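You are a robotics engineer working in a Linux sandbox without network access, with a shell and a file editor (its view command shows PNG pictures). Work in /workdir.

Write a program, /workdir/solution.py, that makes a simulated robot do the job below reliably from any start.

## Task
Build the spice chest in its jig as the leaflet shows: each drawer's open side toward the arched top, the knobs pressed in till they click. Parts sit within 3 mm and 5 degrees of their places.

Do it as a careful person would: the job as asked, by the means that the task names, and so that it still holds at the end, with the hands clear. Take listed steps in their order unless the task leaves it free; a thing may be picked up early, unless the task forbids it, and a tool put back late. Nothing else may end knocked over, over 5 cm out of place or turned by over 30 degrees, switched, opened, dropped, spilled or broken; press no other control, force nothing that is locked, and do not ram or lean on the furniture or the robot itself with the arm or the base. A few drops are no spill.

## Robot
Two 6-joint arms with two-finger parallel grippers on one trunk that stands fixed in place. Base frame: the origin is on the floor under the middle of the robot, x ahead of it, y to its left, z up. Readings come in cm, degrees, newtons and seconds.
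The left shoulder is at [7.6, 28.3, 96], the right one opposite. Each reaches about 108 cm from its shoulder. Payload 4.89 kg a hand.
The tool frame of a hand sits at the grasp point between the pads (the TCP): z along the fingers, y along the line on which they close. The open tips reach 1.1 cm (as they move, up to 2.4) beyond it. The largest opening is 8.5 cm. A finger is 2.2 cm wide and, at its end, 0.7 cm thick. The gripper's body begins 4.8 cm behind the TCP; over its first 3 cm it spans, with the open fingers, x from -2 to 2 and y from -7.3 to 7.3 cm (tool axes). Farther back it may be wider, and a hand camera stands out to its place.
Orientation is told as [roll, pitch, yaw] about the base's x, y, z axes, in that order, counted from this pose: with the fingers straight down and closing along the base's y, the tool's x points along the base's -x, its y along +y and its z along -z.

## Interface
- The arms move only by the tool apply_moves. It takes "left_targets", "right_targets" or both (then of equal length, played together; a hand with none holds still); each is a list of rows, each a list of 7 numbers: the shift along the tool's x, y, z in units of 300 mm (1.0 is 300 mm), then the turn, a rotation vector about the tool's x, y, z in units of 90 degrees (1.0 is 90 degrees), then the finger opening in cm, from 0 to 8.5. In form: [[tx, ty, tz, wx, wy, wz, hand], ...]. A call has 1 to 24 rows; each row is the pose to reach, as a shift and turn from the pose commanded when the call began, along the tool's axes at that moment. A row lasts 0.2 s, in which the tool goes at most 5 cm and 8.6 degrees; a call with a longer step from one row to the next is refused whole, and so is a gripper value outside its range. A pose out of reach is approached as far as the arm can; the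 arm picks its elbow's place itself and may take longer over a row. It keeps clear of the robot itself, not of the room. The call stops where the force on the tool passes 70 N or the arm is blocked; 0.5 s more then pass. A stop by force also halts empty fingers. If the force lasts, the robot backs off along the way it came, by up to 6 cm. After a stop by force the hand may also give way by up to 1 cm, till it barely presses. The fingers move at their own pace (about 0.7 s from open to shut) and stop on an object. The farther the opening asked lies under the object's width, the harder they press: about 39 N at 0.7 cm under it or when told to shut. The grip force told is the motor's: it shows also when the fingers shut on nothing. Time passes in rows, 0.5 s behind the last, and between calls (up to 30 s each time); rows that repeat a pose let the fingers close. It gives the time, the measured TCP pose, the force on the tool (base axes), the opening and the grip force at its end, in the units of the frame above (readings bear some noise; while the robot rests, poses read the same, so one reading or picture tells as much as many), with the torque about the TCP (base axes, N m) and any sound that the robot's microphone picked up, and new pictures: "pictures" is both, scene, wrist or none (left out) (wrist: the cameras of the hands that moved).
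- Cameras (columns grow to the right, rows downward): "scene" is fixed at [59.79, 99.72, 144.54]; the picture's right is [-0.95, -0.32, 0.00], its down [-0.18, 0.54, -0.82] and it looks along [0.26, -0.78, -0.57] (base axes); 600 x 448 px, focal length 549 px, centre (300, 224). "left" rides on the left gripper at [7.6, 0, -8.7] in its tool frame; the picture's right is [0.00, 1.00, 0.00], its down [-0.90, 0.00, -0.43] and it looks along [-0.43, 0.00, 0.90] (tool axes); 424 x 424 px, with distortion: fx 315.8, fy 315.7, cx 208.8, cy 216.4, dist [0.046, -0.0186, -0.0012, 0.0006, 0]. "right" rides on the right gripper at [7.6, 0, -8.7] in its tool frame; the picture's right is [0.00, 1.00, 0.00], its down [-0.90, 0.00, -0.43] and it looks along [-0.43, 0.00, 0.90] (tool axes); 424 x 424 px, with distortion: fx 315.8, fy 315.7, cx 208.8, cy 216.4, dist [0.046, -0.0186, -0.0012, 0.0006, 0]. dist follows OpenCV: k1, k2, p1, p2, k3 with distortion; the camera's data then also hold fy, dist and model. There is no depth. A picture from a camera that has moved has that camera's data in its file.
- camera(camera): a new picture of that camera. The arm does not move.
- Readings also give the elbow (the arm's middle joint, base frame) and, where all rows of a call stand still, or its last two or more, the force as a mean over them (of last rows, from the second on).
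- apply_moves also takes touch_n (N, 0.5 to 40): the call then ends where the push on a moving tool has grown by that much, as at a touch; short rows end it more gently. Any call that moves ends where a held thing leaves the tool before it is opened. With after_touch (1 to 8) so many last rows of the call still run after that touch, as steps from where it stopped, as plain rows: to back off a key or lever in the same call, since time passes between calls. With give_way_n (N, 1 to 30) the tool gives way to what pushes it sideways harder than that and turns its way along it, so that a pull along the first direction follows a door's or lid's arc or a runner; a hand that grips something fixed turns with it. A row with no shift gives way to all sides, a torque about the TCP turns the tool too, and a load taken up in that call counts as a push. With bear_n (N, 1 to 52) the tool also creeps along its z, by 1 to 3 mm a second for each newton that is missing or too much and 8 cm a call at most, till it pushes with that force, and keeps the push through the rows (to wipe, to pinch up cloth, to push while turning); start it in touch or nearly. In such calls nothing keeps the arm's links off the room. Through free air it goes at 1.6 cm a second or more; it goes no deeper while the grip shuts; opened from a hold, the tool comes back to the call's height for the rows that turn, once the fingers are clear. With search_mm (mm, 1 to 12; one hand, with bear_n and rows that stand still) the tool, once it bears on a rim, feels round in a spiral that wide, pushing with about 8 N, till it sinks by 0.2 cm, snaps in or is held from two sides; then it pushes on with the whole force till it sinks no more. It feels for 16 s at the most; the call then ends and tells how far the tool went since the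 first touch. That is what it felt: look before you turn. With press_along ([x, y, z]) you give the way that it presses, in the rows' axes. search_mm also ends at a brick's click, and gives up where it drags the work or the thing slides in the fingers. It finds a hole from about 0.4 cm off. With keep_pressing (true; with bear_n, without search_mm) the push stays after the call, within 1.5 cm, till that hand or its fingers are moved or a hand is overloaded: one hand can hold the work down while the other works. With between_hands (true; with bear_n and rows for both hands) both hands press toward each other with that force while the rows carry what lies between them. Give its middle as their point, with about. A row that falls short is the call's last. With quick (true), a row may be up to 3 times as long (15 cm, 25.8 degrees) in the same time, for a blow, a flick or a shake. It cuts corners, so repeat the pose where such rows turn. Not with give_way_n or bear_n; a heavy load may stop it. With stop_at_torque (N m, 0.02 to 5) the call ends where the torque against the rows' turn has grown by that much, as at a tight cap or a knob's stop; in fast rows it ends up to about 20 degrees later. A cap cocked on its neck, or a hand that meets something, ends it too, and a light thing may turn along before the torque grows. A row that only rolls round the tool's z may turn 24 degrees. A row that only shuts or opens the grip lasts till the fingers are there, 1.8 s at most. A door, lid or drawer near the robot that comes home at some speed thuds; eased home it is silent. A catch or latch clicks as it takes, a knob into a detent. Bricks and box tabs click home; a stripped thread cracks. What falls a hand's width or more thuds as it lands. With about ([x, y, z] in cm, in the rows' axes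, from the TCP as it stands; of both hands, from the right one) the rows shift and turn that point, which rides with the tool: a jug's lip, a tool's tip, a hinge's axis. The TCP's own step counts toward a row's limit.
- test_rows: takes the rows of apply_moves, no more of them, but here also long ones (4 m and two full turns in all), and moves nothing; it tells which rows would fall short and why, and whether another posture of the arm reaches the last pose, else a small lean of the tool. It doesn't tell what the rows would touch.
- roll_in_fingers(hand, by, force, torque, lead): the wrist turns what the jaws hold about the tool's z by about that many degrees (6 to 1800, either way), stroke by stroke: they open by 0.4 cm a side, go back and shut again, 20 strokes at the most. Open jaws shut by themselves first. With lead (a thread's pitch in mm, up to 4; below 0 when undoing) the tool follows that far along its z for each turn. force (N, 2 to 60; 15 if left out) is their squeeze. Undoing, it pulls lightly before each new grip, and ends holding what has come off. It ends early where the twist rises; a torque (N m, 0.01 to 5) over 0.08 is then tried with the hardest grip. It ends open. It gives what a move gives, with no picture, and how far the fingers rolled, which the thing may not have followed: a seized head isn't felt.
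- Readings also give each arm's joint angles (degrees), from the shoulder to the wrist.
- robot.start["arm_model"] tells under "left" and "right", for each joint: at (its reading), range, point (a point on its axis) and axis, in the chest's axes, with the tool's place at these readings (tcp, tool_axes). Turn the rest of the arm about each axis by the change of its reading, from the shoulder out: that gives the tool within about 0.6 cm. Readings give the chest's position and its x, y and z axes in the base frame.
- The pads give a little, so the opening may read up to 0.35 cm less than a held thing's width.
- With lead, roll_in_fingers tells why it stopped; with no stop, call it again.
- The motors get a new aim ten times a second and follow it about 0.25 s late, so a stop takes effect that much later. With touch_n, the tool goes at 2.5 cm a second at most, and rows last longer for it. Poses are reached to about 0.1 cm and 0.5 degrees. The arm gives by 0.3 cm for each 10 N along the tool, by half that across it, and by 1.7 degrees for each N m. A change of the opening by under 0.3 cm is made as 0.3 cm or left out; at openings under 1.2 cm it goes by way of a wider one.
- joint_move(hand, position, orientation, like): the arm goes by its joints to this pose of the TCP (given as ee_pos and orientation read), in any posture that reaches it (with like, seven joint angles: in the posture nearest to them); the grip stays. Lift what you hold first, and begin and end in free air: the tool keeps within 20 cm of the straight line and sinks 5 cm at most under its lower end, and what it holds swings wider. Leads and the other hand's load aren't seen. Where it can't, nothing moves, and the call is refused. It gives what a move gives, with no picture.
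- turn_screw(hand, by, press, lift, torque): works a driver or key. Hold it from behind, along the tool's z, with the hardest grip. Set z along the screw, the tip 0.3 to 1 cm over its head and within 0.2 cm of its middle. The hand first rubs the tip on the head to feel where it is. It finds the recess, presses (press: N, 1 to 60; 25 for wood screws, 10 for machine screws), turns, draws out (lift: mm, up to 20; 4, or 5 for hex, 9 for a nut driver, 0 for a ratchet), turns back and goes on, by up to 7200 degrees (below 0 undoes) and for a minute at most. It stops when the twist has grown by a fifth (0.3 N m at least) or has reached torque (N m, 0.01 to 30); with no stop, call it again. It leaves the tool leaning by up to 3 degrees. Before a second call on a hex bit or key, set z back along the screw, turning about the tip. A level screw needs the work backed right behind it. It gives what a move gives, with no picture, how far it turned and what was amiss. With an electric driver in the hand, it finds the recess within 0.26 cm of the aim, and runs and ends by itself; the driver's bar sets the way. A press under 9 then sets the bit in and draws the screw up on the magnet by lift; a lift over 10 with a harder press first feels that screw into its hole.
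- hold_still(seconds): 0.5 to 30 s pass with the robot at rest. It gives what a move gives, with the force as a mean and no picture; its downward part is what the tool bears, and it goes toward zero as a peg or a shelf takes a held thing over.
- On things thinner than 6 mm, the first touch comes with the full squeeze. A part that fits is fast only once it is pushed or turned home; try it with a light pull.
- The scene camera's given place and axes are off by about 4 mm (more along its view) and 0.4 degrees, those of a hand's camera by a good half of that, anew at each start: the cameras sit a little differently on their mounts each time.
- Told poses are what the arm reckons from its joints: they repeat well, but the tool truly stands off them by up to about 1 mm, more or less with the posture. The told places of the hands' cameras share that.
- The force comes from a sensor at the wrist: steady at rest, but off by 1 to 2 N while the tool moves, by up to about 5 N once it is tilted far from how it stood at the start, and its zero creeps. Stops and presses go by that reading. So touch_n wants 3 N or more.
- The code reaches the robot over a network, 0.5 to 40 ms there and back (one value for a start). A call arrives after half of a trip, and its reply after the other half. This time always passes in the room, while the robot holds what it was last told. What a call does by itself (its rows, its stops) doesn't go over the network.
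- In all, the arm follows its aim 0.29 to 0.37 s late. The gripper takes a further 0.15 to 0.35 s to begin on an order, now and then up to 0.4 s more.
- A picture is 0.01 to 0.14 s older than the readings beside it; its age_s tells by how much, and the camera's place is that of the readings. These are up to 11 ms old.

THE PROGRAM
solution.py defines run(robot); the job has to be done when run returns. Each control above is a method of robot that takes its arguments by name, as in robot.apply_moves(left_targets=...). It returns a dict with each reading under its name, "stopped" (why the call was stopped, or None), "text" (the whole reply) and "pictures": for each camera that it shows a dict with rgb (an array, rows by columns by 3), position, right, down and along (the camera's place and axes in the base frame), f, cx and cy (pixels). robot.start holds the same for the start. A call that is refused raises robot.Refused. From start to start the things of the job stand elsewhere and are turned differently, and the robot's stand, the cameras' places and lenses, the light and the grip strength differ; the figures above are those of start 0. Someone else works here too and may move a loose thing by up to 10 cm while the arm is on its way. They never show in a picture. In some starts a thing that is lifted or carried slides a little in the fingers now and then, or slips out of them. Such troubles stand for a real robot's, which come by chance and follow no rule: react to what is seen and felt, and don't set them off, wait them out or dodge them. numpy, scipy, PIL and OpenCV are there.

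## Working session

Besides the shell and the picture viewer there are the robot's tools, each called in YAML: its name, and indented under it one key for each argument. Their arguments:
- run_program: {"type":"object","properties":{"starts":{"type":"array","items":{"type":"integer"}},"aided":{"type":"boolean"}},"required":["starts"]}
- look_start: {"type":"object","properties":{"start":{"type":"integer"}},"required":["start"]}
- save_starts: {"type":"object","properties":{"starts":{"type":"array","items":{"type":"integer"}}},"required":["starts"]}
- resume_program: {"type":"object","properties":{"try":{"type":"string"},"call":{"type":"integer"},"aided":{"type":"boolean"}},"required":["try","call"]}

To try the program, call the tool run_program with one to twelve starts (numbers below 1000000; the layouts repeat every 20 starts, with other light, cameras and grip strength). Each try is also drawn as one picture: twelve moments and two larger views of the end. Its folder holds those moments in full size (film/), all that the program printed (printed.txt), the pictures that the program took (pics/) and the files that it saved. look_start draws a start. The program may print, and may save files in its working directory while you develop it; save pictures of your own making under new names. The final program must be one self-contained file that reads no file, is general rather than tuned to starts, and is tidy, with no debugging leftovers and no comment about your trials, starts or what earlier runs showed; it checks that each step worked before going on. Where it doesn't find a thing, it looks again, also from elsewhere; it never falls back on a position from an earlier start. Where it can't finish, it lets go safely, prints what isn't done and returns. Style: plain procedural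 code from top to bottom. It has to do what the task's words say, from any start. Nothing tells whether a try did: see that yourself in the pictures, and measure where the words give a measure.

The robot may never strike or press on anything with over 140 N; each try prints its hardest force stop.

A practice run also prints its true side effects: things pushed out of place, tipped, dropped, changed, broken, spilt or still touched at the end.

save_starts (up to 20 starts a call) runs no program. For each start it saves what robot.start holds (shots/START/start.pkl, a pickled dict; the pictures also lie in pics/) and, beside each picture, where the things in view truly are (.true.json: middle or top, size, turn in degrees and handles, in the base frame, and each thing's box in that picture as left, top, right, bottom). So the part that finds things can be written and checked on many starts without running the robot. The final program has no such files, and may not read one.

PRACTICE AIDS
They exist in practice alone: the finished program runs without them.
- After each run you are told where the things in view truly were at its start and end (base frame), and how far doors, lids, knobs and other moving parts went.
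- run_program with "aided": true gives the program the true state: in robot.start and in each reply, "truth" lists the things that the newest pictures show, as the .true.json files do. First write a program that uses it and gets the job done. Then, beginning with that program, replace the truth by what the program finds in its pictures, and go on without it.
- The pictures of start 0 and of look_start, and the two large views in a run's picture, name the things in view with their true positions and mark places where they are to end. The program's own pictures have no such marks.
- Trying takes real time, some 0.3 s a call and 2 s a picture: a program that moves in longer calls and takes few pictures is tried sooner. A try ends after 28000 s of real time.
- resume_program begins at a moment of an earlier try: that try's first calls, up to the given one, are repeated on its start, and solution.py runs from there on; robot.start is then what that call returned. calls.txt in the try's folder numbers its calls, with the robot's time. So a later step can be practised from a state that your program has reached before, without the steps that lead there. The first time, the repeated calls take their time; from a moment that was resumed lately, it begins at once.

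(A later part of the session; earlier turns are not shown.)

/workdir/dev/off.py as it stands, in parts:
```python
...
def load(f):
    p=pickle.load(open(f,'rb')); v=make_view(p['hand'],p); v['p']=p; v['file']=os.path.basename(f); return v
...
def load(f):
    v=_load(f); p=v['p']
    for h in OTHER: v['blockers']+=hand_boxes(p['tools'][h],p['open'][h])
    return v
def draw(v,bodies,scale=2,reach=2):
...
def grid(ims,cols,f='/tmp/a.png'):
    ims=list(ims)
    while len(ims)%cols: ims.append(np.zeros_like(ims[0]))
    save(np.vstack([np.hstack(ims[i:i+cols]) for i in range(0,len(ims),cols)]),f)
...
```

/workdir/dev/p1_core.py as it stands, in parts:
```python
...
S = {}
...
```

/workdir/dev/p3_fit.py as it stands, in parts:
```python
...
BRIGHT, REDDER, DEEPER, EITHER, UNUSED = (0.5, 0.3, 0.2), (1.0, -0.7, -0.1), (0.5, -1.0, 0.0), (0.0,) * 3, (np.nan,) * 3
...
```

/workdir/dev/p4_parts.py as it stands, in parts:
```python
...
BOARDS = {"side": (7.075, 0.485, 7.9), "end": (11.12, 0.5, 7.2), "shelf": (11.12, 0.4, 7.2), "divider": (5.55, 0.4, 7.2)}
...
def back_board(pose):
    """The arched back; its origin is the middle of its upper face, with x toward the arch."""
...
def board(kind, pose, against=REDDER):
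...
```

View /tmp/a.png

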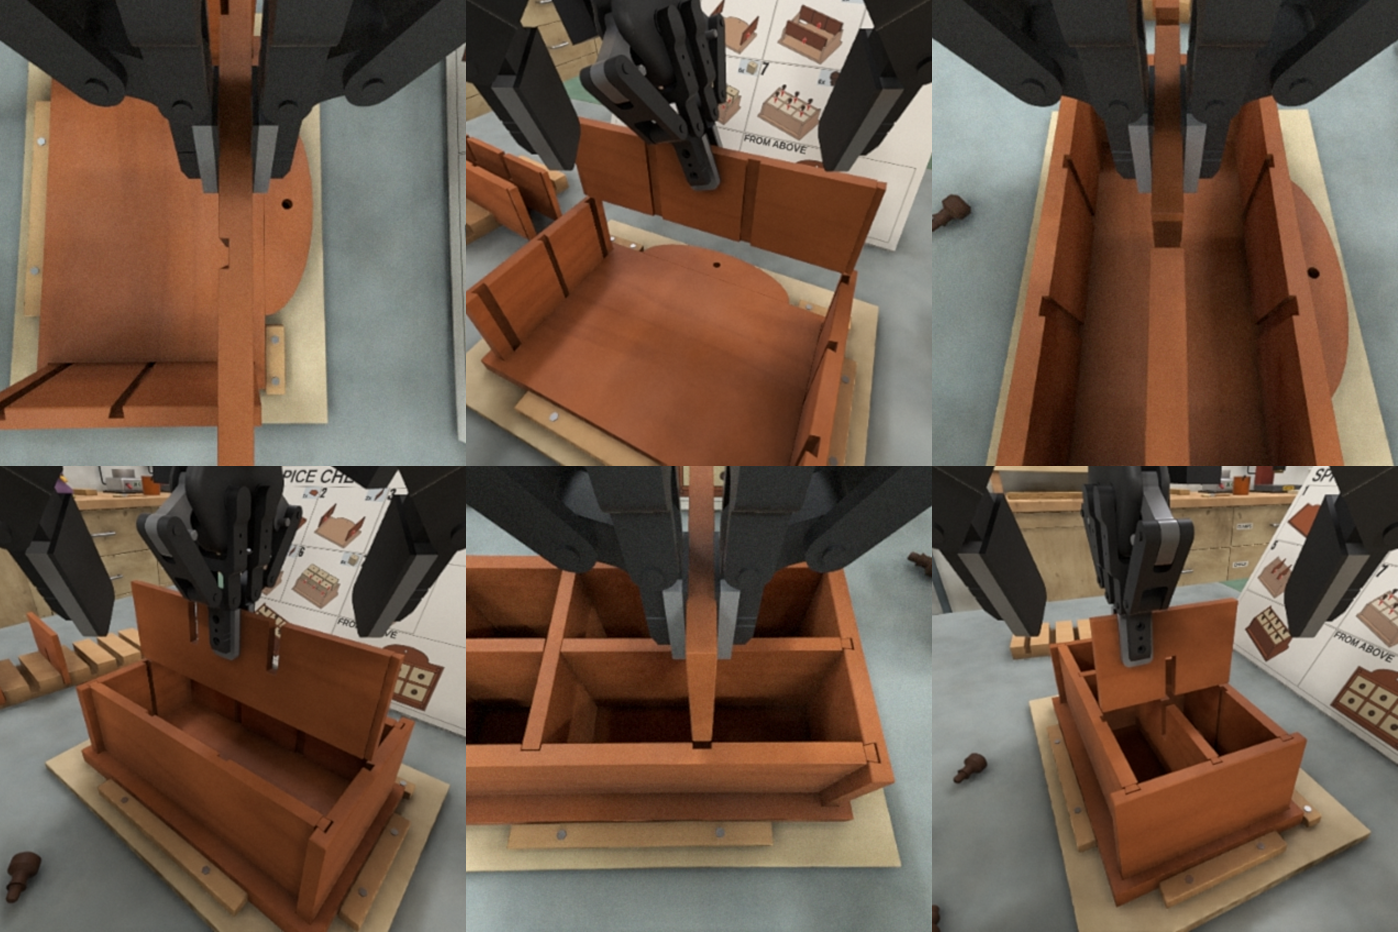

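run_program:
  starts: [20,21,22,23,24,27,29,31]

```text
start 20: the program ran to its end; ended at 406 s after 202 calls; force stops 0; side effects: none; picture: runs/014_start20/film.png
truly, at the start (base frame, cm): divider middle [76.2, 45.2, 78.4], turned -69.0 degrees; side board middle [79.8, 46.6, 78.7], turned -69.0 degrees; divider middle [83.5, 48.0, 78.4], turned 111.0 degrees; side board middle [87.1, 49.4, 78.7], turned 111.0 degrees; end board middle [90.7, 50.8, 78.4], turned -69.0 degrees; notched shelf board middle [94.4, 52.2, 78.4], turned -69.0 degrees; end board middle [98.0, 53.6, 78.4], turned 111.0 degrees; spice drawer middle [69.7, 2.1, 77.6], turned -48.0 degrees; spice drawer middle [81.7, -9.2, 77.6], turned 122.0 degrees; spice drawer middle [94.8, -32.5, 77.6], turned 13.0 degrees; spice drawer middle [91.3, -8.4, 77.6], turned -106.0 degrees; spice drawer middle [92.3, -18.0, 77.6], turned -168.0 degrees; spice drawer middle [81.7, -24.4, 77.6], turned 4.0 degrees; turned knob middle [98.1, -7.4, 75.0], turned 179.0 degrees; turned knob middle [63.6, 18.9, 75.0], turned 148.0 degrees; turned knob middle [104.2, -7.6, 75.0], turned 173.0 degrees
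truly, at the end (base frame, cm): divider middle [84.9, 20.2, 79.9], turned 0.0 degrees; side board middle [84.9, 4.7, 80.2], turned 0.0 degrees; divider middle [84.9, 12.5, 79.9], turned -180.0 degrees; side board middle [84.9, 28.0, 80.2], turned -180.0 degrees; end board middle [79.1, 16.3, 79.9], turned -90.0 degrees; notched shelf board middle [84.9, 16.4, 79.9], turned -90.0 degrees; end board middle [90.7, 16.4, 79.9], turned 90.0 degrees; spice drawer middle [69.7, 2.1, 77.6], turned -48.0 degrees; spice drawer middle [81.7, -9.2, 77.6], turned 122.0 degrees; spice drawer middle [94.8, -32.5, 77.6], turned 13.0 degrees; spice drawer middle [91.3, -8.4, 77.6], turned -106.0 degrees; spice drawer middle [92.3, -18.0, 77.6], turned -168.0 degrees; spice drawer middle [81.7, -24.4, 77.6], turned 4.0 degrees; turned knob middle [63.6, 18.9, 75.0], turned 148.0 degrees; turned knob middle [104.2, -7.6, 75.0], turned 173.0 degrees; turned knob middle [75.9, -18.9, 74.8], turned -85.0 degrees

start 21: the program crashed; ended at 61 s after 28 calls; force stops 0; side effects: none; picture: runs/014_start21/film.png
truly, at the start (base frame, cm): divider middle [76.4, 34.7, 78.4], turned -74.0 degrees; side board middle [80.2, 35.8, 78.7], turned -74.0 degrees; divider middle [83.9, 36.9, 78.4], turned 106.0 degrees; side board middle [87.7, 38.0, 78.7], turned 106.0 degrees; end board middle [91.4, 39.1, 78.4], turned -74.0 degrees; notched shelf board middle [95.2, 40.2, 78.4], turned -74.0 degrees; end board middle [98.9, 41.3, 78.4], turned 106.0 degrees; spice drawer middle [79.6, -12.5, 77.6], turned -178.0 degrees; spice drawer middle [92.0, -14.9, 77.6], turned -163.0 degrees; spice drawer middle [107.3, -43.5, 77.6], turned -180.0 degrees; spice drawer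 middle [101.4, -26.1, 77.6], turned 177.0 degrees; spice drawer middle [70.5, -40.1, 77.6], turned -158.0 degrees; spice drawer middle [81.2, -47.3, 77.6], turned -173.0 degrees; turned knob middle [90.2, -26.8, 75.0], turned -62.0 degrees; turned knob middle [92.2, -22.9, 75.0], turned -2.0 degrees; turned knob middle [87.7, -37.2, 75.0], turned -95.0 degrees
truly, at the end (base frame, cm): divider middle [76.4, 34.7, 78.4], turned -74.0 degrees; side board middle [80.2, 35.8, 78.7], turned -74.0 degrees; divider middle [83.9, 36.9, 78.4], turned 106.0 degrees; side board middle [87.7, 38.0, 78.7], turned 106.0 degrees; end board middle [91.4, 39.1, 78.4], turned -74.0 degrees; notched shelf board middle [95.2, 40.2, 78.4], turned -74.0 degrees; end board middle [98.9, 41.3, 78.4], turned 106.0 degrees; spice drawer middle [92.0, -14.9, 77.6], turned -163.0 degrees; spice drawer middle [107.3, -43.5, 77.6], turned -180.0 degrees; spice drawer middle [101.4, -26.1, 77.6], turned 177.0 degrees; spice drawer middle [70.5, -40.1, 77.6], turned -158.0 degrees; spice drawer middle [81.2, -47.3, 77.6], turned -173.0 degrees; turned knob middle [90.2, -26.8, 75.0], turned -62.0 degrees; turned knob middle [92.2, -22.9, 75.0], turned -2.0 degrees; turned knob middle [87.7, -37.2, 75.0], turned -95.0 degrees; turned knob middle [94.9, -36.0, 75.0], turned -68.0 degrees
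Traceback (most recent call last):
  File "solution.py", line 1026, in run
    survey()
    ~~~~~~^^
  File "solution.py", line 852, in survey
    raise Trouble("the boards in the rack were not made out")
<run_path>.Trouble: the boards in the rack were not made out

start 22: the program ran to its end; ended at 383 s after 182 calls; force stops 0; side effects: none; picture: runs/014_start22/film.png
truly, at the start (base frame, cm): divider middle [71.1, 31.5, 78.4], turned -63.0 degrees; side board middle [74.6, 33.3, 78.7], turned -63.0 degrees; divider middle [78.0, 35.1, 78.4], turned 117.0 degrees; side board middle [81.5, 36.9, 78.7], turned 117.0 degrees; end board middle [85.0, 38.7, 78.4], turned -63.0 degrees; notched shelf board middle [88.4, 40.4, 78.4], turned -63.0 degrees; end board middle [91.9, 42.2, 78.4], turned 117.0 degrees; spice drawer middle [79.8, -48.5, 77.6], turned 35.0 degrees; spice drawer middle [110.0, -33.1, 77.6], turned -138.0 degrees; spice drawer middle [84.1, -38.0, 77.6], turned -57.0 degrees; spice drawer middle [67.4, -6.2, 77.6], turned 46.0 degrees; spice drawer middle [84.4, -24.5, 77.6], turned -93.0 degrees; spice drawer middle [94.6, -51.1, 77.6], turned -95.0 degrees; turned knob middle [98.8, -29.0, 75.0], turned 29.0 degrees; turned knob middle [87.8, -48.5, 75.0], turned -177.0 degrees; turned knob middle [70.4, -18.2, 75.0], turned 109.0 degrees
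truly, at the end (base frame, cm): divider middle [85.0, 4.9, 79.9], turned 0.0 degrees; side board middle [85.0, -10.6, 79.5], turned 0.0 degrees; divider middle [85.0, -2.8, 79.9], turned 180.0 degrees; side board middle [85.0, 12.7, 79.5], turned -180.0 degrees; end board middle [79.2, 1.1, 79.9], turned -90.0 degrees; notched shelf board middle [85.0, 1.0, 79.9], turned -90.0 degrees; end board middle [90.8, 1.0, 79.9], turned 90.0 degrees; spice drawer middle [79.8, -48.5, 77.6], turned 35.0 degrees; spice drawer middle [110.0, -33.1, 77.6], turned -138.0 degrees; spice drawer middle [84.1, -38.0, 77.6], turned -57.0 degrees; spice drawer middle [67.4, -6.2, 77.6], turned 46.0 degrees; spice drawer middle [84.4, -24.5, 77.6], turned -93.0 degrees; spice drawer middle [94.6, -51.1, 77.6], turned -95.0 degrees; turned knob middle [98.8, -29.0, 75.0], turned 29.0 degrees; turned knob middle [87.8, -48.5, 75.0], turned -177.0 degrees; turned knob middle [70.4, -18.2, 75.0], turned 109.0 degrees

start 23: the program crashed; ended at 224 s after 116 calls; force stops 0; side effects: chest end2 is still touched; picture: runs/014_start23/film.png
truly, at the start (base frame, cm): divider middle [71.1, 26.7, 78.4], turned -74.0 degrees; side board middle [74.8, 27.8, 78.7], turned -74.0 degrees; divider middle [78.6, 28.9, 78.4], turned 106.0 degrees; side board middle [82.3, 30.0, 78.7], turned 106.0 degrees; end board middle [86.1, 31.1, 78.4], turned -74.0 degrees; notched shelf board middle [89.8, 32.1, 78.4], turned -74.0 degrees; end board middle [93.6, 33.2, 78.4], turned 106.0 degrees; spice drawer middle [68.0, -42.8, 77.6], turned 46.0 degrees; spice drawer middle [89.4, -20.0, 77.6], turned 82.0 degrees; spice drawer middle [69.6, -8.8, 77.6], turned 19.0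 degrees; spice drawer middle [89.7, -48.3, 77.6], turned 86.0 degrees; spice drawer middle [108.7, -26.0, 77.6], turned -122.0 degrees; spice drawer middle [81.9, -47.3, 77.6], turned 85.0 degrees; turned knob middle [92.8, -38.0, 75.0], turned 140.0 degrees; turned knob middle [62.3, -23.7, 75.6], turned 34.0 degrees; turned knob middle [89.5, -32.5, 75.0], turned 149.0 degrees
truly, at the end (base frame, cm): divider middle [71.1, 26.7, 78.4], turned -74.0 degrees; side board middle [75.2, 26.7, 78.7], turned -74.0 degrees; divider middle [78.6, 28.9, 78.4], turned 106.0 degrees; side board middle [85.1, 13.1, 80.4], turned -180.0 degrees; end board middle [86.1, 31.1, 78.4], turned -74.0 degrees; notched shelf board middle [89.8, 32.1, 78.4], turned -74.0 degrees; end board middle [90.8, 1.4, 86.4], turned 90.0 degrees; spice drawer middle [68.0, -42.8, 77.6], turned 46.0 degrees; spice drawer middle [89.4, -20.0, 77.6], turned 82.0 degrees; spice drawer middle [69.6, -8.8, 77.6], turned 19.0 degrees; spice drawer middle [108.7, -26.0, 77.6], turned -122.0 degrees; spice drawer middle [81.9, -47.3, 77.6], turned 85.0 degrees; turned knob middle [70.0, -1.9, 74.8], turned -73.0 degrees; arched back board middle [86.8, 1.5, 76.1], turned -90.0 degrees; leaflet middle [115.6, 3.5, 87.3], turned -92.0 degrees; board stand middle [82.3, 30.0, 75.1], turned -74.0 degrees
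Traceback (most recent call last):
  File "solution.py", line 1030, in run
    place_board(name)
    ~~~~~~~~~~~^^^^^^
  File "solution.py", line 995, in place_board
    watched = set_in("left", part, place, 0.7 if kind == "side" else CHEST_HEIGHT, along + np.array((65, 50, 80, 35) if yaw % 180 == 0 else (10, 25, 40)))
  File "solution.py", line 984, in set_in
    raise Trouble("the part does not go in")
<run_path>.Trouble: the part does not go in

start 24: the program ran to its end; ended at 382 s after 184 calls; force stops 0; side effects: none; picture: runs/014_start24/film.png
truly, at the start (base frame, cm): divider middle [73.8, 38.9, 78.4], turned -95.0 degrees; side board middle [77.6, 38.5, 78.7], turned -95.0 degrees; divider middle [81.5, 38.2, 78.4], turned 85.0 degrees; side board middle [85.4, 37.8, 78.7], turned 85.0 degrees; end board middle [89.3, 37.5, 78.4], turned -95.0 degrees; notched shelf board middle [93.2, 37.1, 78.4], turned -95.0 degrees; end board middle [97.1, 36.8, 78.4], turned 85.0 degrees; spice drawer middle [85.6, -19.2, 77.6], turned 122.0 degrees; spice drawer middle [107.5, -33.1, 77.6], turned -119.0 degrees; spice drawer middle [89.3, -29.2, 77.6], turned -140.0 degrees; spice drawer middle [98.9, -22.0, 77.6], turned 177.0 degrees; spice drawer middle [74.6, -38.3, 77.6], turned -142.0 degrees; spice drawer middle [94.9, -42.3, 77.6], turned 55.0 degrees; turned knob middle [96.9, -14.6, 75.0], turned 156.0 degrees; turned knob middle [85.8, -12.2, 74.8], turned 26.0 degrees; turned knob middle [79.8, -15.1, 74.8], turned -26.0 degrees
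truly, at the end (base frame, cm): divider middle [85.1, 2.2, 79.9], turned 180.0 degrees; side board middle [85.1, 17.7, 79.5], turned 180.0 degrees; divider middle [85.1, 9.9, 79.9], turned 0.0 degrees; side board middle [85.0, -5.6, 79.5], turned 0.0 degrees; end board middle [79.2, 6.1, 79.9], turned -90.0 degrees; notched shelf board middle [85.1, 6.1, 79.9], turned -90.0 degrees; end board middle [90.9, 6.0, 79.9], turned 90.0 degrees; spice drawer middle [85.6, -19.2, 77.6], turned 122.0 degrees; spice drawer middle [107.5, -33.1, 77.6], turned -119.0 degrees; spice drawer middle [89.3, -29.2, 77.6], turned -140.0 degrees; spice drawer middle [98.9, -22.0, 77.6], turned 177.0 degrees; spice drawer middle [74.6, -38.3, 77.6], turned -142.0 degrees; spice drawer middle [94.9, -42.3, 77.6], turned 55.0 degrees; turned knob middle [96.9, -14.6, 75.0], turned 156.0 degrees; turned knob middle [85.8, -12.2, 74.8], turned 26.0 degrees; turned knob middle [79.8, -15.1, 74.8], turned -26.0 degrees

start 27: the program crashed; ended at 321 s after 160 calls; force stops 0; side effects: chest end1 is still touched; picture: runs/014_start27/film.png
truly, at the start (base frame, cm): divider middle [75.9, 37.5, 78.4], turned -95.0 degrees; side board middle [79.8, 37.2, 78.7], turned -95.0 degrees; divider middle [83.7, 36.8, 78.4], turned 85.0 degrees; side board middle [87.6, 36.5, 78.7], turned 85.0 degrees; end board middle [91.5, 36.2, 78.4], turned -95.0 degrees; notched shelf board middle [95.4, 35.9, 78.4], turned -95.0 degrees; end board middle [99.3, 35.6, 78.4], turned 85.0 degrees; spice drawer middle [79.4, -12.9, 77.6], turned 178.0 degrees; spice drawer middle [78.1, -44.9, 77.6], turned 31.0 degrees; spice drawer middle [88.4, -25.3, 77.6], turned 52.0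 degrees; spice drawer middle [96.8, -14.0, 77.6], turned -59.0 degrees; spice drawer middle [88.1, -34.8, 77.6], turned 154.0 degrees; spice drawer middle [106.8, -32.3, 77.6], turned -19.0 degrees; turned knob middle [66.3, -36.8, 75.0], turned 57.0 degrees; turned knob middle [68.2, -28.6, 75.0], turned 71.0 degrees; turned knob middle [62.4, -30.7, 75.0], turned 61.0 degrees
truly, at the end (base frame, cm): divider middle [76.0, 37.5, 78.4], turned -95.0 degrees; side board middle [84.9, 18.0, 79.6], turned 180.0 degrees; divider middle [83.8, 36.8, 78.4], turned 85.0 degrees; side board middle [85.0, -5.6, 79.5], turned 0.0 degrees; end board middle [79.0, 6.3, 88.4], turned -90.0 degrees; notched shelf board middle [95.4, 35.9, 78.4], turned -95.0 degrees; end board middle [94.1, 8.4, 76.8], turned 77.0 degrees; spice drawer middle [79.4, -12.9, 77.6], turned 178.0 degrees; spice drawer middle [78.1, -44.9, 77.6], turned 31.0 degrees; spice drawer middle [88.4, -25.3, 77.6], turned 52.0 degrees; spice drawer middle [96.8, -14.0, 77.6], turned -59.0 degrees; spice drawer middle [88.1, -34.8, 77.6], turned 154.0 degrees; spice drawer middle [106.8, -32.3, 77.6], turned -19.0 degrees; turned knob middle [66.3, -36.8, 75.0], turned 57.0 degrees; turned knob middle [68.2, -28.6, 75.0], turned 71.0 degrees; turned knob middle [62.4, -30.7, 75.0], turned 61.0 degrees
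Traceback (most recent call last):
  File "solution.py", line 1030, in run
    place_board(name)
    ~~~~~~~~~~~^^^^^^
  File "solution.py", line 995, in place_board
    watched = set_in("left", part, place, 0.7 if kind == "side" else CHEST_HEIGHT, along + np.array((65, 50, 80, 35) if yaw % 180 == 0 else (10, 25, 40)))
  File "solution.py", line 984, in set_in
    raise Trouble("the part does not go in")
<run_path>.Trouble: the part does not go in

start 29: the program crashed; ended at 59 s after 28 calls; force stops 0; side effects: none; picture: runs/014_start29/film.png
truly, at the start (base frame, cm): divider middle [65.9, 43.9, 78.4], turned -102.0 degrees; side board middle [69.7, 43.0, 78.7], turned -102.0 degrees; divider middle [73.5, 42.2, 78.4], turned 78.0 degrees; side board middle [77.3, 41.3, 78.7], turned 78.0 degrees; end board middle [81.1, 40.5, 78.4], turned -102.0 degrees; notched shelf board middle [84.9, 39.7, 78.4], turned -102.0 degrees; end board middle [88.7, 38.8, 78.4], turned 78.0 degrees; spice drawer middle [65.1, -5.2, 77.6], turned 179.0 degrees; spice drawer middle [105.6, -42.1, 77.6], turned 165.0 degrees; spice drawer middle [92.2, -25.9, 77.6], turned -175.0 degrees; spice drawer middle [103.0, -26.6, 77.6], turned -73.0 degrees; spice drawer middle [76.9, -39.3, 77.6], turned -28.0 degrees; spice drawer middle [88.9, -43.7, 77.6], turned -147.0 degrees; turned knob middle [75.4, -26.2, 75.0], turned -27.0 degrees; turned knob middle [100.8, -17.5, 75.0], turned 142.0 degrees; turned knob middle [70.9, 6.3, 74.8], turned -29.0 degrees
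truly, at the end (base frame, cm): divider middle [65.9, 43.9, 78.4], turned -102.0 degrees; side board middle [69.7, 43.0, 78.7], turned -102.0 degrees; divider middle [73.5, 42.2, 78.4], turned 78.0 degrees; side board middle [77.3, 41.3, 78.7], turned 78.0 degrees; end board middle [81.1, 40.5, 78.4], turned -102.0 degrees; notched shelf board middle [84.9, 39.7, 78.4], turned -102.0 degrees; end board middle [88.7, 38.8, 78.4], turned 78.0 degrees; spice drawer middle [65.1, -5.2, 77.6], turned 179.0 degrees; spice drawer middle [105.6, -42.1, 77.6], turned 165.0 degrees; spice drawer middle [92.2, -25.9, 77.6], turned -175.0 degrees; spice drawer middle [103.0, -26.6, 77.6], turned -73.0 degrees; spice drawer middle [76.9, -39.3, 77.6], turned -28.0 degrees; spice drawer middle [88.9, -43.7, 77.6], turned -147.0 degrees; turned knob middle [75.4, -26.2, 75.0], turned -27.0 degrees; turned knob middle [100.8, -17.5, 75.0], turned 142.0 degrees; turned knob middle [70.9, 6.3, 74.8], turned -29.0 degrees
Traceback (most recent call last):
  File "solution.py", line 1026, in run
    survey()
    ~~~~~~^^
  File "solution.py", line 852, in survey
    raise Trouble("the boards in the rack were not made out")
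<run_path>.Trouble: the boards in the rack were not made out

start 31: the program ran to its end; ended at 417 s after 200 calls; force stops 0; side effects: none; picture: runs/014_start31/film.png
truly, at the start (base frame, cm): divider middle [66.7, 17.6, 78.4], turned -62.0 degrees; side board middle [70.1, 19.5, 78.7], turned -62.0 degrees; divider middle [73.6, 21.3, 78.4], turned 118.0 degrees; side board middle [77.0, 23.1, 78.7], turned 118.0 degrees; end board middle [80.5, 24.9, 78.4], turned -62.0 degrees; notched shelf board middle [83.9, 26.8, 78.4], turned -62.0 degrees; end board middle [87.4, 28.6, 78.4], turned 118.0 degrees; spice drawer middle [96.1, -56.4, 77.6], turned -64.0 degrees; spice drawer middle [99.4, -36.0, 77.6], turned -95.0 degrees; spice drawer middle [83.0, -48.4, 77.6], turned -166.0 degrees; spice drawer middle [67.5, -3.9, 77.6], turned 39.0 degrees; spice drawer middle [87.2, -37.9, 77.6], turned -174.0 degrees; spice drawer middle [97.2, -46.9, 77.6], turned 84.0 degrees; turned knob middle [66.3, -26.1, 75.0], turned 126.0 degrees; turned knob middle [88.3, -22.6, 75.0], turned -34.0 degrees; turned knob middle [69.9, -46.1, 75.0], turned 165.0 degrees
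truly, at the end (base frame, cm): divider middle [84.9, 0.1, 79.9], turned 0.0 degrees; side board middle [84.9, -15.4, 80.2], turned 0.0 degrees; divider middle [84.9, -7.6, 79.9], turned 180.0 degrees; side board middle [85.0, 7.9, 80.2], turned 180.0 degrees; end board middle [79.1, -3.7, 79.9], turned -90.0 degrees; notched shelf board middle [84.9, -3.8, 79.9], turned -90.0 degrees; end board middle [90.7, -3.8, 79.9], turned 90.0 degrees; spice drawer middle [96.1, -56.4, 77.6], turned -64.0 degrees; spice drawer middle [99.4, -36.0, 77.6], turned -95.0 degrees; spice drawer middle [83.0, -48.4, 77.6], turned -166.0 degrees; spice drawer middle [67.5, -3.9, 77.6], turned 39.0 degrees; spice drawer middle [87.2, -37.9, 77.6], turned -174.0 degrees; spice drawer middle [97.2, -46.9, 77.6], turned 84.0 degrees; turned knob middle [66.3, -26.1, 75.0], turned 126.0 degrees; turned knob middle [88.3, -22.6, 75.0], turned -34.0 degrees; turned knob middle [69.9, -46.1, 75.0], turned 165.0 degrees
```

```bash
cd /workdir; for s in 20 31; do echo == $s; grep -v " held \|before pick\|facing\|gripped" runs/014_start$s/log.txt | sed -n 6,26p | cut -c1-170; done; echo; for s in 21 29; do echo == $s; cat runs/014_start$s/log.txt | cut -c1-150; done
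```

```text
== 20
62s p13 CHECKPOINT survey
62s p13 grasp side tilt 0 offset 0 depth 1.00 flip 180 lean 0
80s p14 lifted None 1.00 [ 0.19  0.02 -0.41] [ 0.01  0.01 -0.01]
93s p18 aim off [ 0.13 -0.02  0.03] [-0.02  0.07  0.  ] seat [ 0.   11.67  7.2 ]
96s p18 probe 0 None [-0.42  0.49 -0.02] [-0.04 -0.02 -0.01] [-0.01  0.06 -0.05] [-0.02  0.07  0.  ]
98s p18 down None [0.05 0.02 0.03] [-0.6  -0.33  0.19] [-0.06 -0.07  0.02]
101s p20 PLACED left side 0.83 [0.02 0.01 0.01] [-0.13  0.03  0.01]
101s p20 grasp side tilt 0 offset 0 depth 1.00 flip 0 lean 0
117s p21 lifted None 1.00 [ 0.11  0.25 -0.64] [-0.04  0.01 -0.01]
135s p25 aim off [-0.02 -0.   -0.02] [ 0.16  0.   -0.36] seat [  0.   -11.67   7.2 ]
138s p25 probe 0 None [ 0.    0.02 -0.3 ] [-0.02  0.04 -0.02] [-0.   -0.01  0.02] [0.16 0.   0.14]
140s p25 down None [-0.01 -0.02  0.01] [ 0.16 -0.19  0.34] [ 0.01  0.09 -0.02]
144s p27 PLACED right side 0.69 [ 0.02 -0.   -0.01] [0.15 0.01 0.2 ]
144s p27 grasp end tilt 12 offset 0 depth 1.00 flip 0 lean 0
160s p28 lifted None 1.00 [ 0.14 -0.69 -2.  ] [0.04 0.01 0.  ]
168s p32 aim off [-0.01  0.04  0.01] [-0.16 -0.18  0.1 ] seat [ 5.79 -0.02  7.2 ]
171s p32 probe 0 None [0.27 0.18 0.33] [-0.02  0.03  0.01] [-0.02 -0.   -0.  ] [-0.16 -0.18  0.1 ]
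177s p32 down None [-0.02 -0.01  0.01] [0.   0.39 1.8 ] [-0.2   0.01  0.  ]
180s p34 PLACED top end board 0.92 [-0.05  0.01  0.01] [-0.04 -0.09  0.15]
180s p34 grasp end tilt 0 offset 0 depth 1.00 flip 0 lean 0
199s p35 lifted None 1.00 [ 0.19  0.42 -1.05] [-0.06  0.01 -0.01]
== 31
58s p13 CHECKPOINT survey
58s p13 grasp side tilt 0 offset 0 depth 1.00 flip 0 lean 0
75s p14 lifted None 0.99 [ 0.01  0.17 -1.08] [ 0.01  0.04 -0.01]
92s p18 aim off [ 0.    0.02 -0.02] [-0.1  -0.21  0.13] seat [ 0.   11.66  7.2 ]
96s p18 probe 0 None [-0.78 -0.18  1.27] [-0.02  0.07 -0.01] [-0.01  0.02  0.02] [-0.   -0.11  0.03]
98s p18 down None [-0.01  0.02 -0.06] [ 0.1  -0.26 -0.42] [-0.03  0.05  0.01]
101s p20 PLACED left side 0.93 [-0.04 -0.01 -0.04] [ 0.03 -0.07 -0.12]
101s p20 grasp side tilt -28 offset 0 depth 1.00 flip 0 lean 0
118s p21 lifted None 0.99 [-0.7  -0.05 -0.78] [-0.02 -0.04  0.07]
133s p25 aim off [ 0.05 -0.04 -0.07] [ 0.31 -0.13  0.19] seat [ -0.   -11.66   7.2 ]
136s p25 probe 0 None [-1.16  0.67  1.72] [ 0.01 -0.03 -0.08] [0.08 0.01 0.02] [-0.13  0.07  0.06]
138s p25 down None [ 0.11  0.03 -0.03] [-0.09  0.52 -0.13] [-0.01 -0.01 -0.04]
141s p27 PLACED right side 0.77 [ 0.09  0.05 -0.03] [-0.09  0.05  0.14]
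141s p27 grasp end tilt 36 offset 1.80 depth 0.30 flip 0 lean 0
160s p28 lifted None 0.99 [-1.15 -0.33 -1.03] [ 0.08 -0.05  0.11]
169s p32 aim off [-0.05 -0.03 -0.05] [ 0.03 -0.02  0.06] seat [5.83 0.01 7.2 ]
172s p32 probe 0 None [-0.01 -0.23  0.07] [ 0.08 -0.02  0.01] [-0.01 -0.    0.  ] [ 0.03 -0.02  0.06]
177s p32 down None [-0.01 -0.03  0.01] [-0.56 -0.11  1.68] [-0.14 -0.07  0.05]
181s p34 PLACED top end board 0.95 [ 0.03 -0.06  0.01] [ 0.06 -0.03  0.  ]
181s p34 grasp end tilt 0 offset 0 depth 1.00 flip 0 lean 0
200s p35 lifted None 0.99 [ 0.13  0.15 -1.41] [-0.02 -0.04 -0.02]

== 21
8s p2 survey 0.88 [84.75  6.  ] 0.00 0.70 [87.25 37.75] 16.00
13s p3 leaflet [19.03  0.81 -2.87] -6.49 54.58 0.97
29s p7 calibrate left 6 [85.05  5.98 76.33] [ 0.01 -0.   -0.15] 0.93 [ 0.15 -0.02 -0.25] [-0.37  0.01 -0.17]
48s p11 calibrate right 10 [85.    5.94 76.33] [ 0.03  0.   -0.08] 0.91 [ 0.22 -0.07  0.04] [-0.2  -0.18  0.06]
61s p13 facing side ((0.08 48.00) (0.33 174.00))
61s p13 facing side ((0.96 174.00) (0.36 36.00))
61s p13 facing end ((0.07 72.00) (1.00 16.00))
61s p13 facing end ((0.80 164.00) (0.00 16.00))
61s p13 boards [0.95 0.26 0.87 0.92 1.   0.91 0.88]
== 29
6s p2 survey 0.88 [84.75  6.  ] 0.00 0.77 [77.   41.75] -12.00
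10s p3 leaflet [20.03 -1.89 -2.38] 0.49 42.92 0.94
26s p7 calibrate left 6 [84.97  6.04 76.33] [0.   0.   0.03] 0.94 [0.08 0.07 0.47] [-0.23 -0.13  0.15]
45s p11 calibrate right 10 [84.97  6.   76.33] [ 0.    0.   -0.01] 0.95 [-0.11 -0.13  0.01] [-0.03 -0.05  0.09]
59s p13 facing side ((0.22 74.00) (0.33 174.00))
59s p13 facing side ((0.95 174.00) (0.31 36.00))
59s p13 facing end ((0.06 72.00) (1.00 16.00))
59s p13 facing end ((0.60 159.00) (0.00 14.00))
59s p13 boards [0.67 0.54 0.86 0.92 1.   0.87 0.84]
```

```bash
cd /workdir; for s in 20; do echo == $s; grep -v "before pick\|facing\|gripped\|lifted\|aim off" runs/014_start$s/log.txt | sed -n '27,$p' | cut -c1-150; done
```

```text
== 20
216s p39 held 0.78 315.00 [ 0.02  0.05 -0.  ] [-0.04  0.04  0.06] (0.50 0.82 0.66 0.90)
220s p39 probe 0 None [ 0.5  -0.8   5.41] [-0.27  0.03 -0.04] [-0.02  0.02  0.13] [ 0.36 -0.62  0.13]
223s p41 held 0.78 321.00 [-0.03 -0.02  0.  ] [-0.04 -0.32  0.04] (0.47 0.87 0.61 0.90)
226s p41 probe 1 None [ 0.38 -0.12  6.52] [ 0.18 -0.13  0.13] [0.02 0.01 0.35] [ 0.17  0.25 -0.18]
229s p43 held 0.78 316.00 [ 0.02  0.02 -0.  ] [-0.05  0.07  0.09] (0.50 0.87 0.62 0.93)
232s p43 probe 2 None [ 0.6  -0.01  3.62] [-0.33 -0.06 -0.05] [0.06 0.03 0.09] [ 0.05 -0.58  0.09]
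236s p43 down stopped in row 12 (left hand): the force on the tool changed by as much as was asked; the commanded pose now lies on the row's line, as 
240s p45 held 0.36 335.00 [ 0.01  0.02 -0.09] [ 0.01 -1.61 -0.  ] (1.00 0.40 0.08 0.11)
243s p45 probe 3 None [-0.55 -0.06 -0.05] [ 0.02 -0.04 -0.01] [-0.09 -0.04  0.11] [ 0.11 -0.19 -0.17]
246s p45 down stopped in row 11 (left hand): the force on the tool changed by as much as was asked; the commanded pose now lies on the row's line, as 
250s p47 held 0.54 337.00 [-0.07 -0.   -0.1 ] [ 0.01 -1.17  0.07] (0.99 0.16 0.02 0.02)
254s p47 probe 4 None [-0.52  0.12  0.21] [-0.03 -0.08 -0.01] [0.07 0.07 0.01] [ 0.11  0.14 -0.04]
257s p47 down stopped in row 12 (left hand): the force on the tool changed by as much as was asked; the commanded pose now lies on the row's line, as 
261s p49 held 0.53 339.00 [-0.07 -0.01  0.03] [ 0.01 -0.9   0.09] (1.00 0.18 0.02 0.02)
264s p49 probe 5 None [-0.11  0.01  0.26] [-0.03 -0.02  0.  ] [ 0.03 -0.03  0.05] [-0.49  0.34 -0.1 ]
270s p49 down None [-0.   -0.01  0.06] [-0.38  0.03  2.16] [-0.02 -0.21  0.  ]
273s p51 PLACED bottom end board 0.87 [-0.08 -0.04  0.03] [-0.19  0.21  0.25]
273s p51 grasp shelf tilt 0 offset 0 depth 1.00 flip 0 lean 0
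299s p54 held 0.83 355.00 [-0.15  0.09 -0.05] [-0.01  0.1   0.1 ] (1.00 0.50 0.25 0.84 0.78)
301s p56 held 0.84 376.00 [0.04 0.03 0.01] [-0.   -0.01  0.1 ] (1.00 0.56 0.24 0.82 0.77)
304s p56 probe 0 None [ 0.28 -0.07  0.36] [0.   0.03 0.02] [-0.01  0.01 -0.05] [-0.   -0.2   0.08]
310s p56 down None [ 0.01 -0.05 -0.  ] [0.25 0.15 0.78] [-0.07  0.06 -0.03]
314s p58 PLACED shelf 0.95 [0.33 0.09 0.  ] [-0.07 -0.06  0.04]
314s p58 grasp divider tilt 0 offset -2.85 depth 1.00 flip 180 lean 0
338s p61 held 0.83 221.00 [ 0.03  0.01 -0.01] [-0.05 -0.29  0.05] (0.93 0.61 0.75 0.79 0.98 0.94)
340s p63 held 0.82 220.00 [-0.   -0.01  0.  ] [-0.06  0.07  0.03] (0.95 0.54 0.73 0.80 0.99 0.92)
343s p63 probe 0 None [ 0.35 -0.2  -0.05] [ 0.03  0.09 -0.06] [-0.01 -0.02 -0.01] [0.16 0.08 0.23]
349s p63 down None [-0.    0.   -0.02] [ 0.02 -0.6  -0.11] [ 0.09  0.03 -0.02]
352s p65 PLACED left divider 0.92 [ 0.08 -0.37 -0.01] [0.1  0.06 0.54]
352s p65 grasp divider tilt 0 offset -2.85 depth 1.00 flip 0 lean 0
391s p68 held 0.74 174.00 [0.09 0.02 0.05] [-0.05  0.36  0.03] (0.91 0.44 0.45 0.89 0.91 0.85 0.89)
393s p70 held 0.78 172.00 [-0.04 -0.01  0.05] [-0.05  0.    0.02] (0.86 0.44 0.41 0.86 0.97 0.81 0.85)
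396s p70 probe 0 None [0.38 0.23 0.27] [0.   0.08 0.  ] [ 0.02  0.02 -0.  ] [-0.14  0.17 -0.05]
402s p70 down None [-0.02  0.05  0.06] [0.56 0.46 2.73] [-0.05  0.13  0.  ]
406s p72 PLACED right divider 0.88 [ 0.03 -0.35 -0.03] [-0.16  0.04  0.37]
406s p72 CHECKPOINT frame
```

View /workdir/runs/014_start20/film.png

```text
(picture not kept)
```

```bash
cd /workdir; cat > dev/over.py <<'E'
# over.py rundir scale cols n... : overlay of the things as believed when the picture after n was taken (held part moved back)
exec(open('/workdir/dev/off.py').read())
def bodies_of(v):
    out=[back_board(v['p']['back'])] if v['p']['back'] is not None else []
    for k,p in v['p']['things']:
        out.append(board(k,p,EITHER) if k in BOARDS else globals()[k](p))
    return out
if __name__=='__main__':
    d=sys.argv[1]; sc=float(sys.argv[2]); cols=int(sys.argv[3]); ims=[]
    for n in sys.argv[4:]:
        v=load(f'{d}/v{int(n):03d}.pkl'); S['mount']=v['p']['mount']
        ims.append(draw(v,bodies_of(v),sc))
    grid(ims,cols)
E
python3 dev/over.py runs/014_start20 2 2 38 39 40 41
```

```text
(no output)
```

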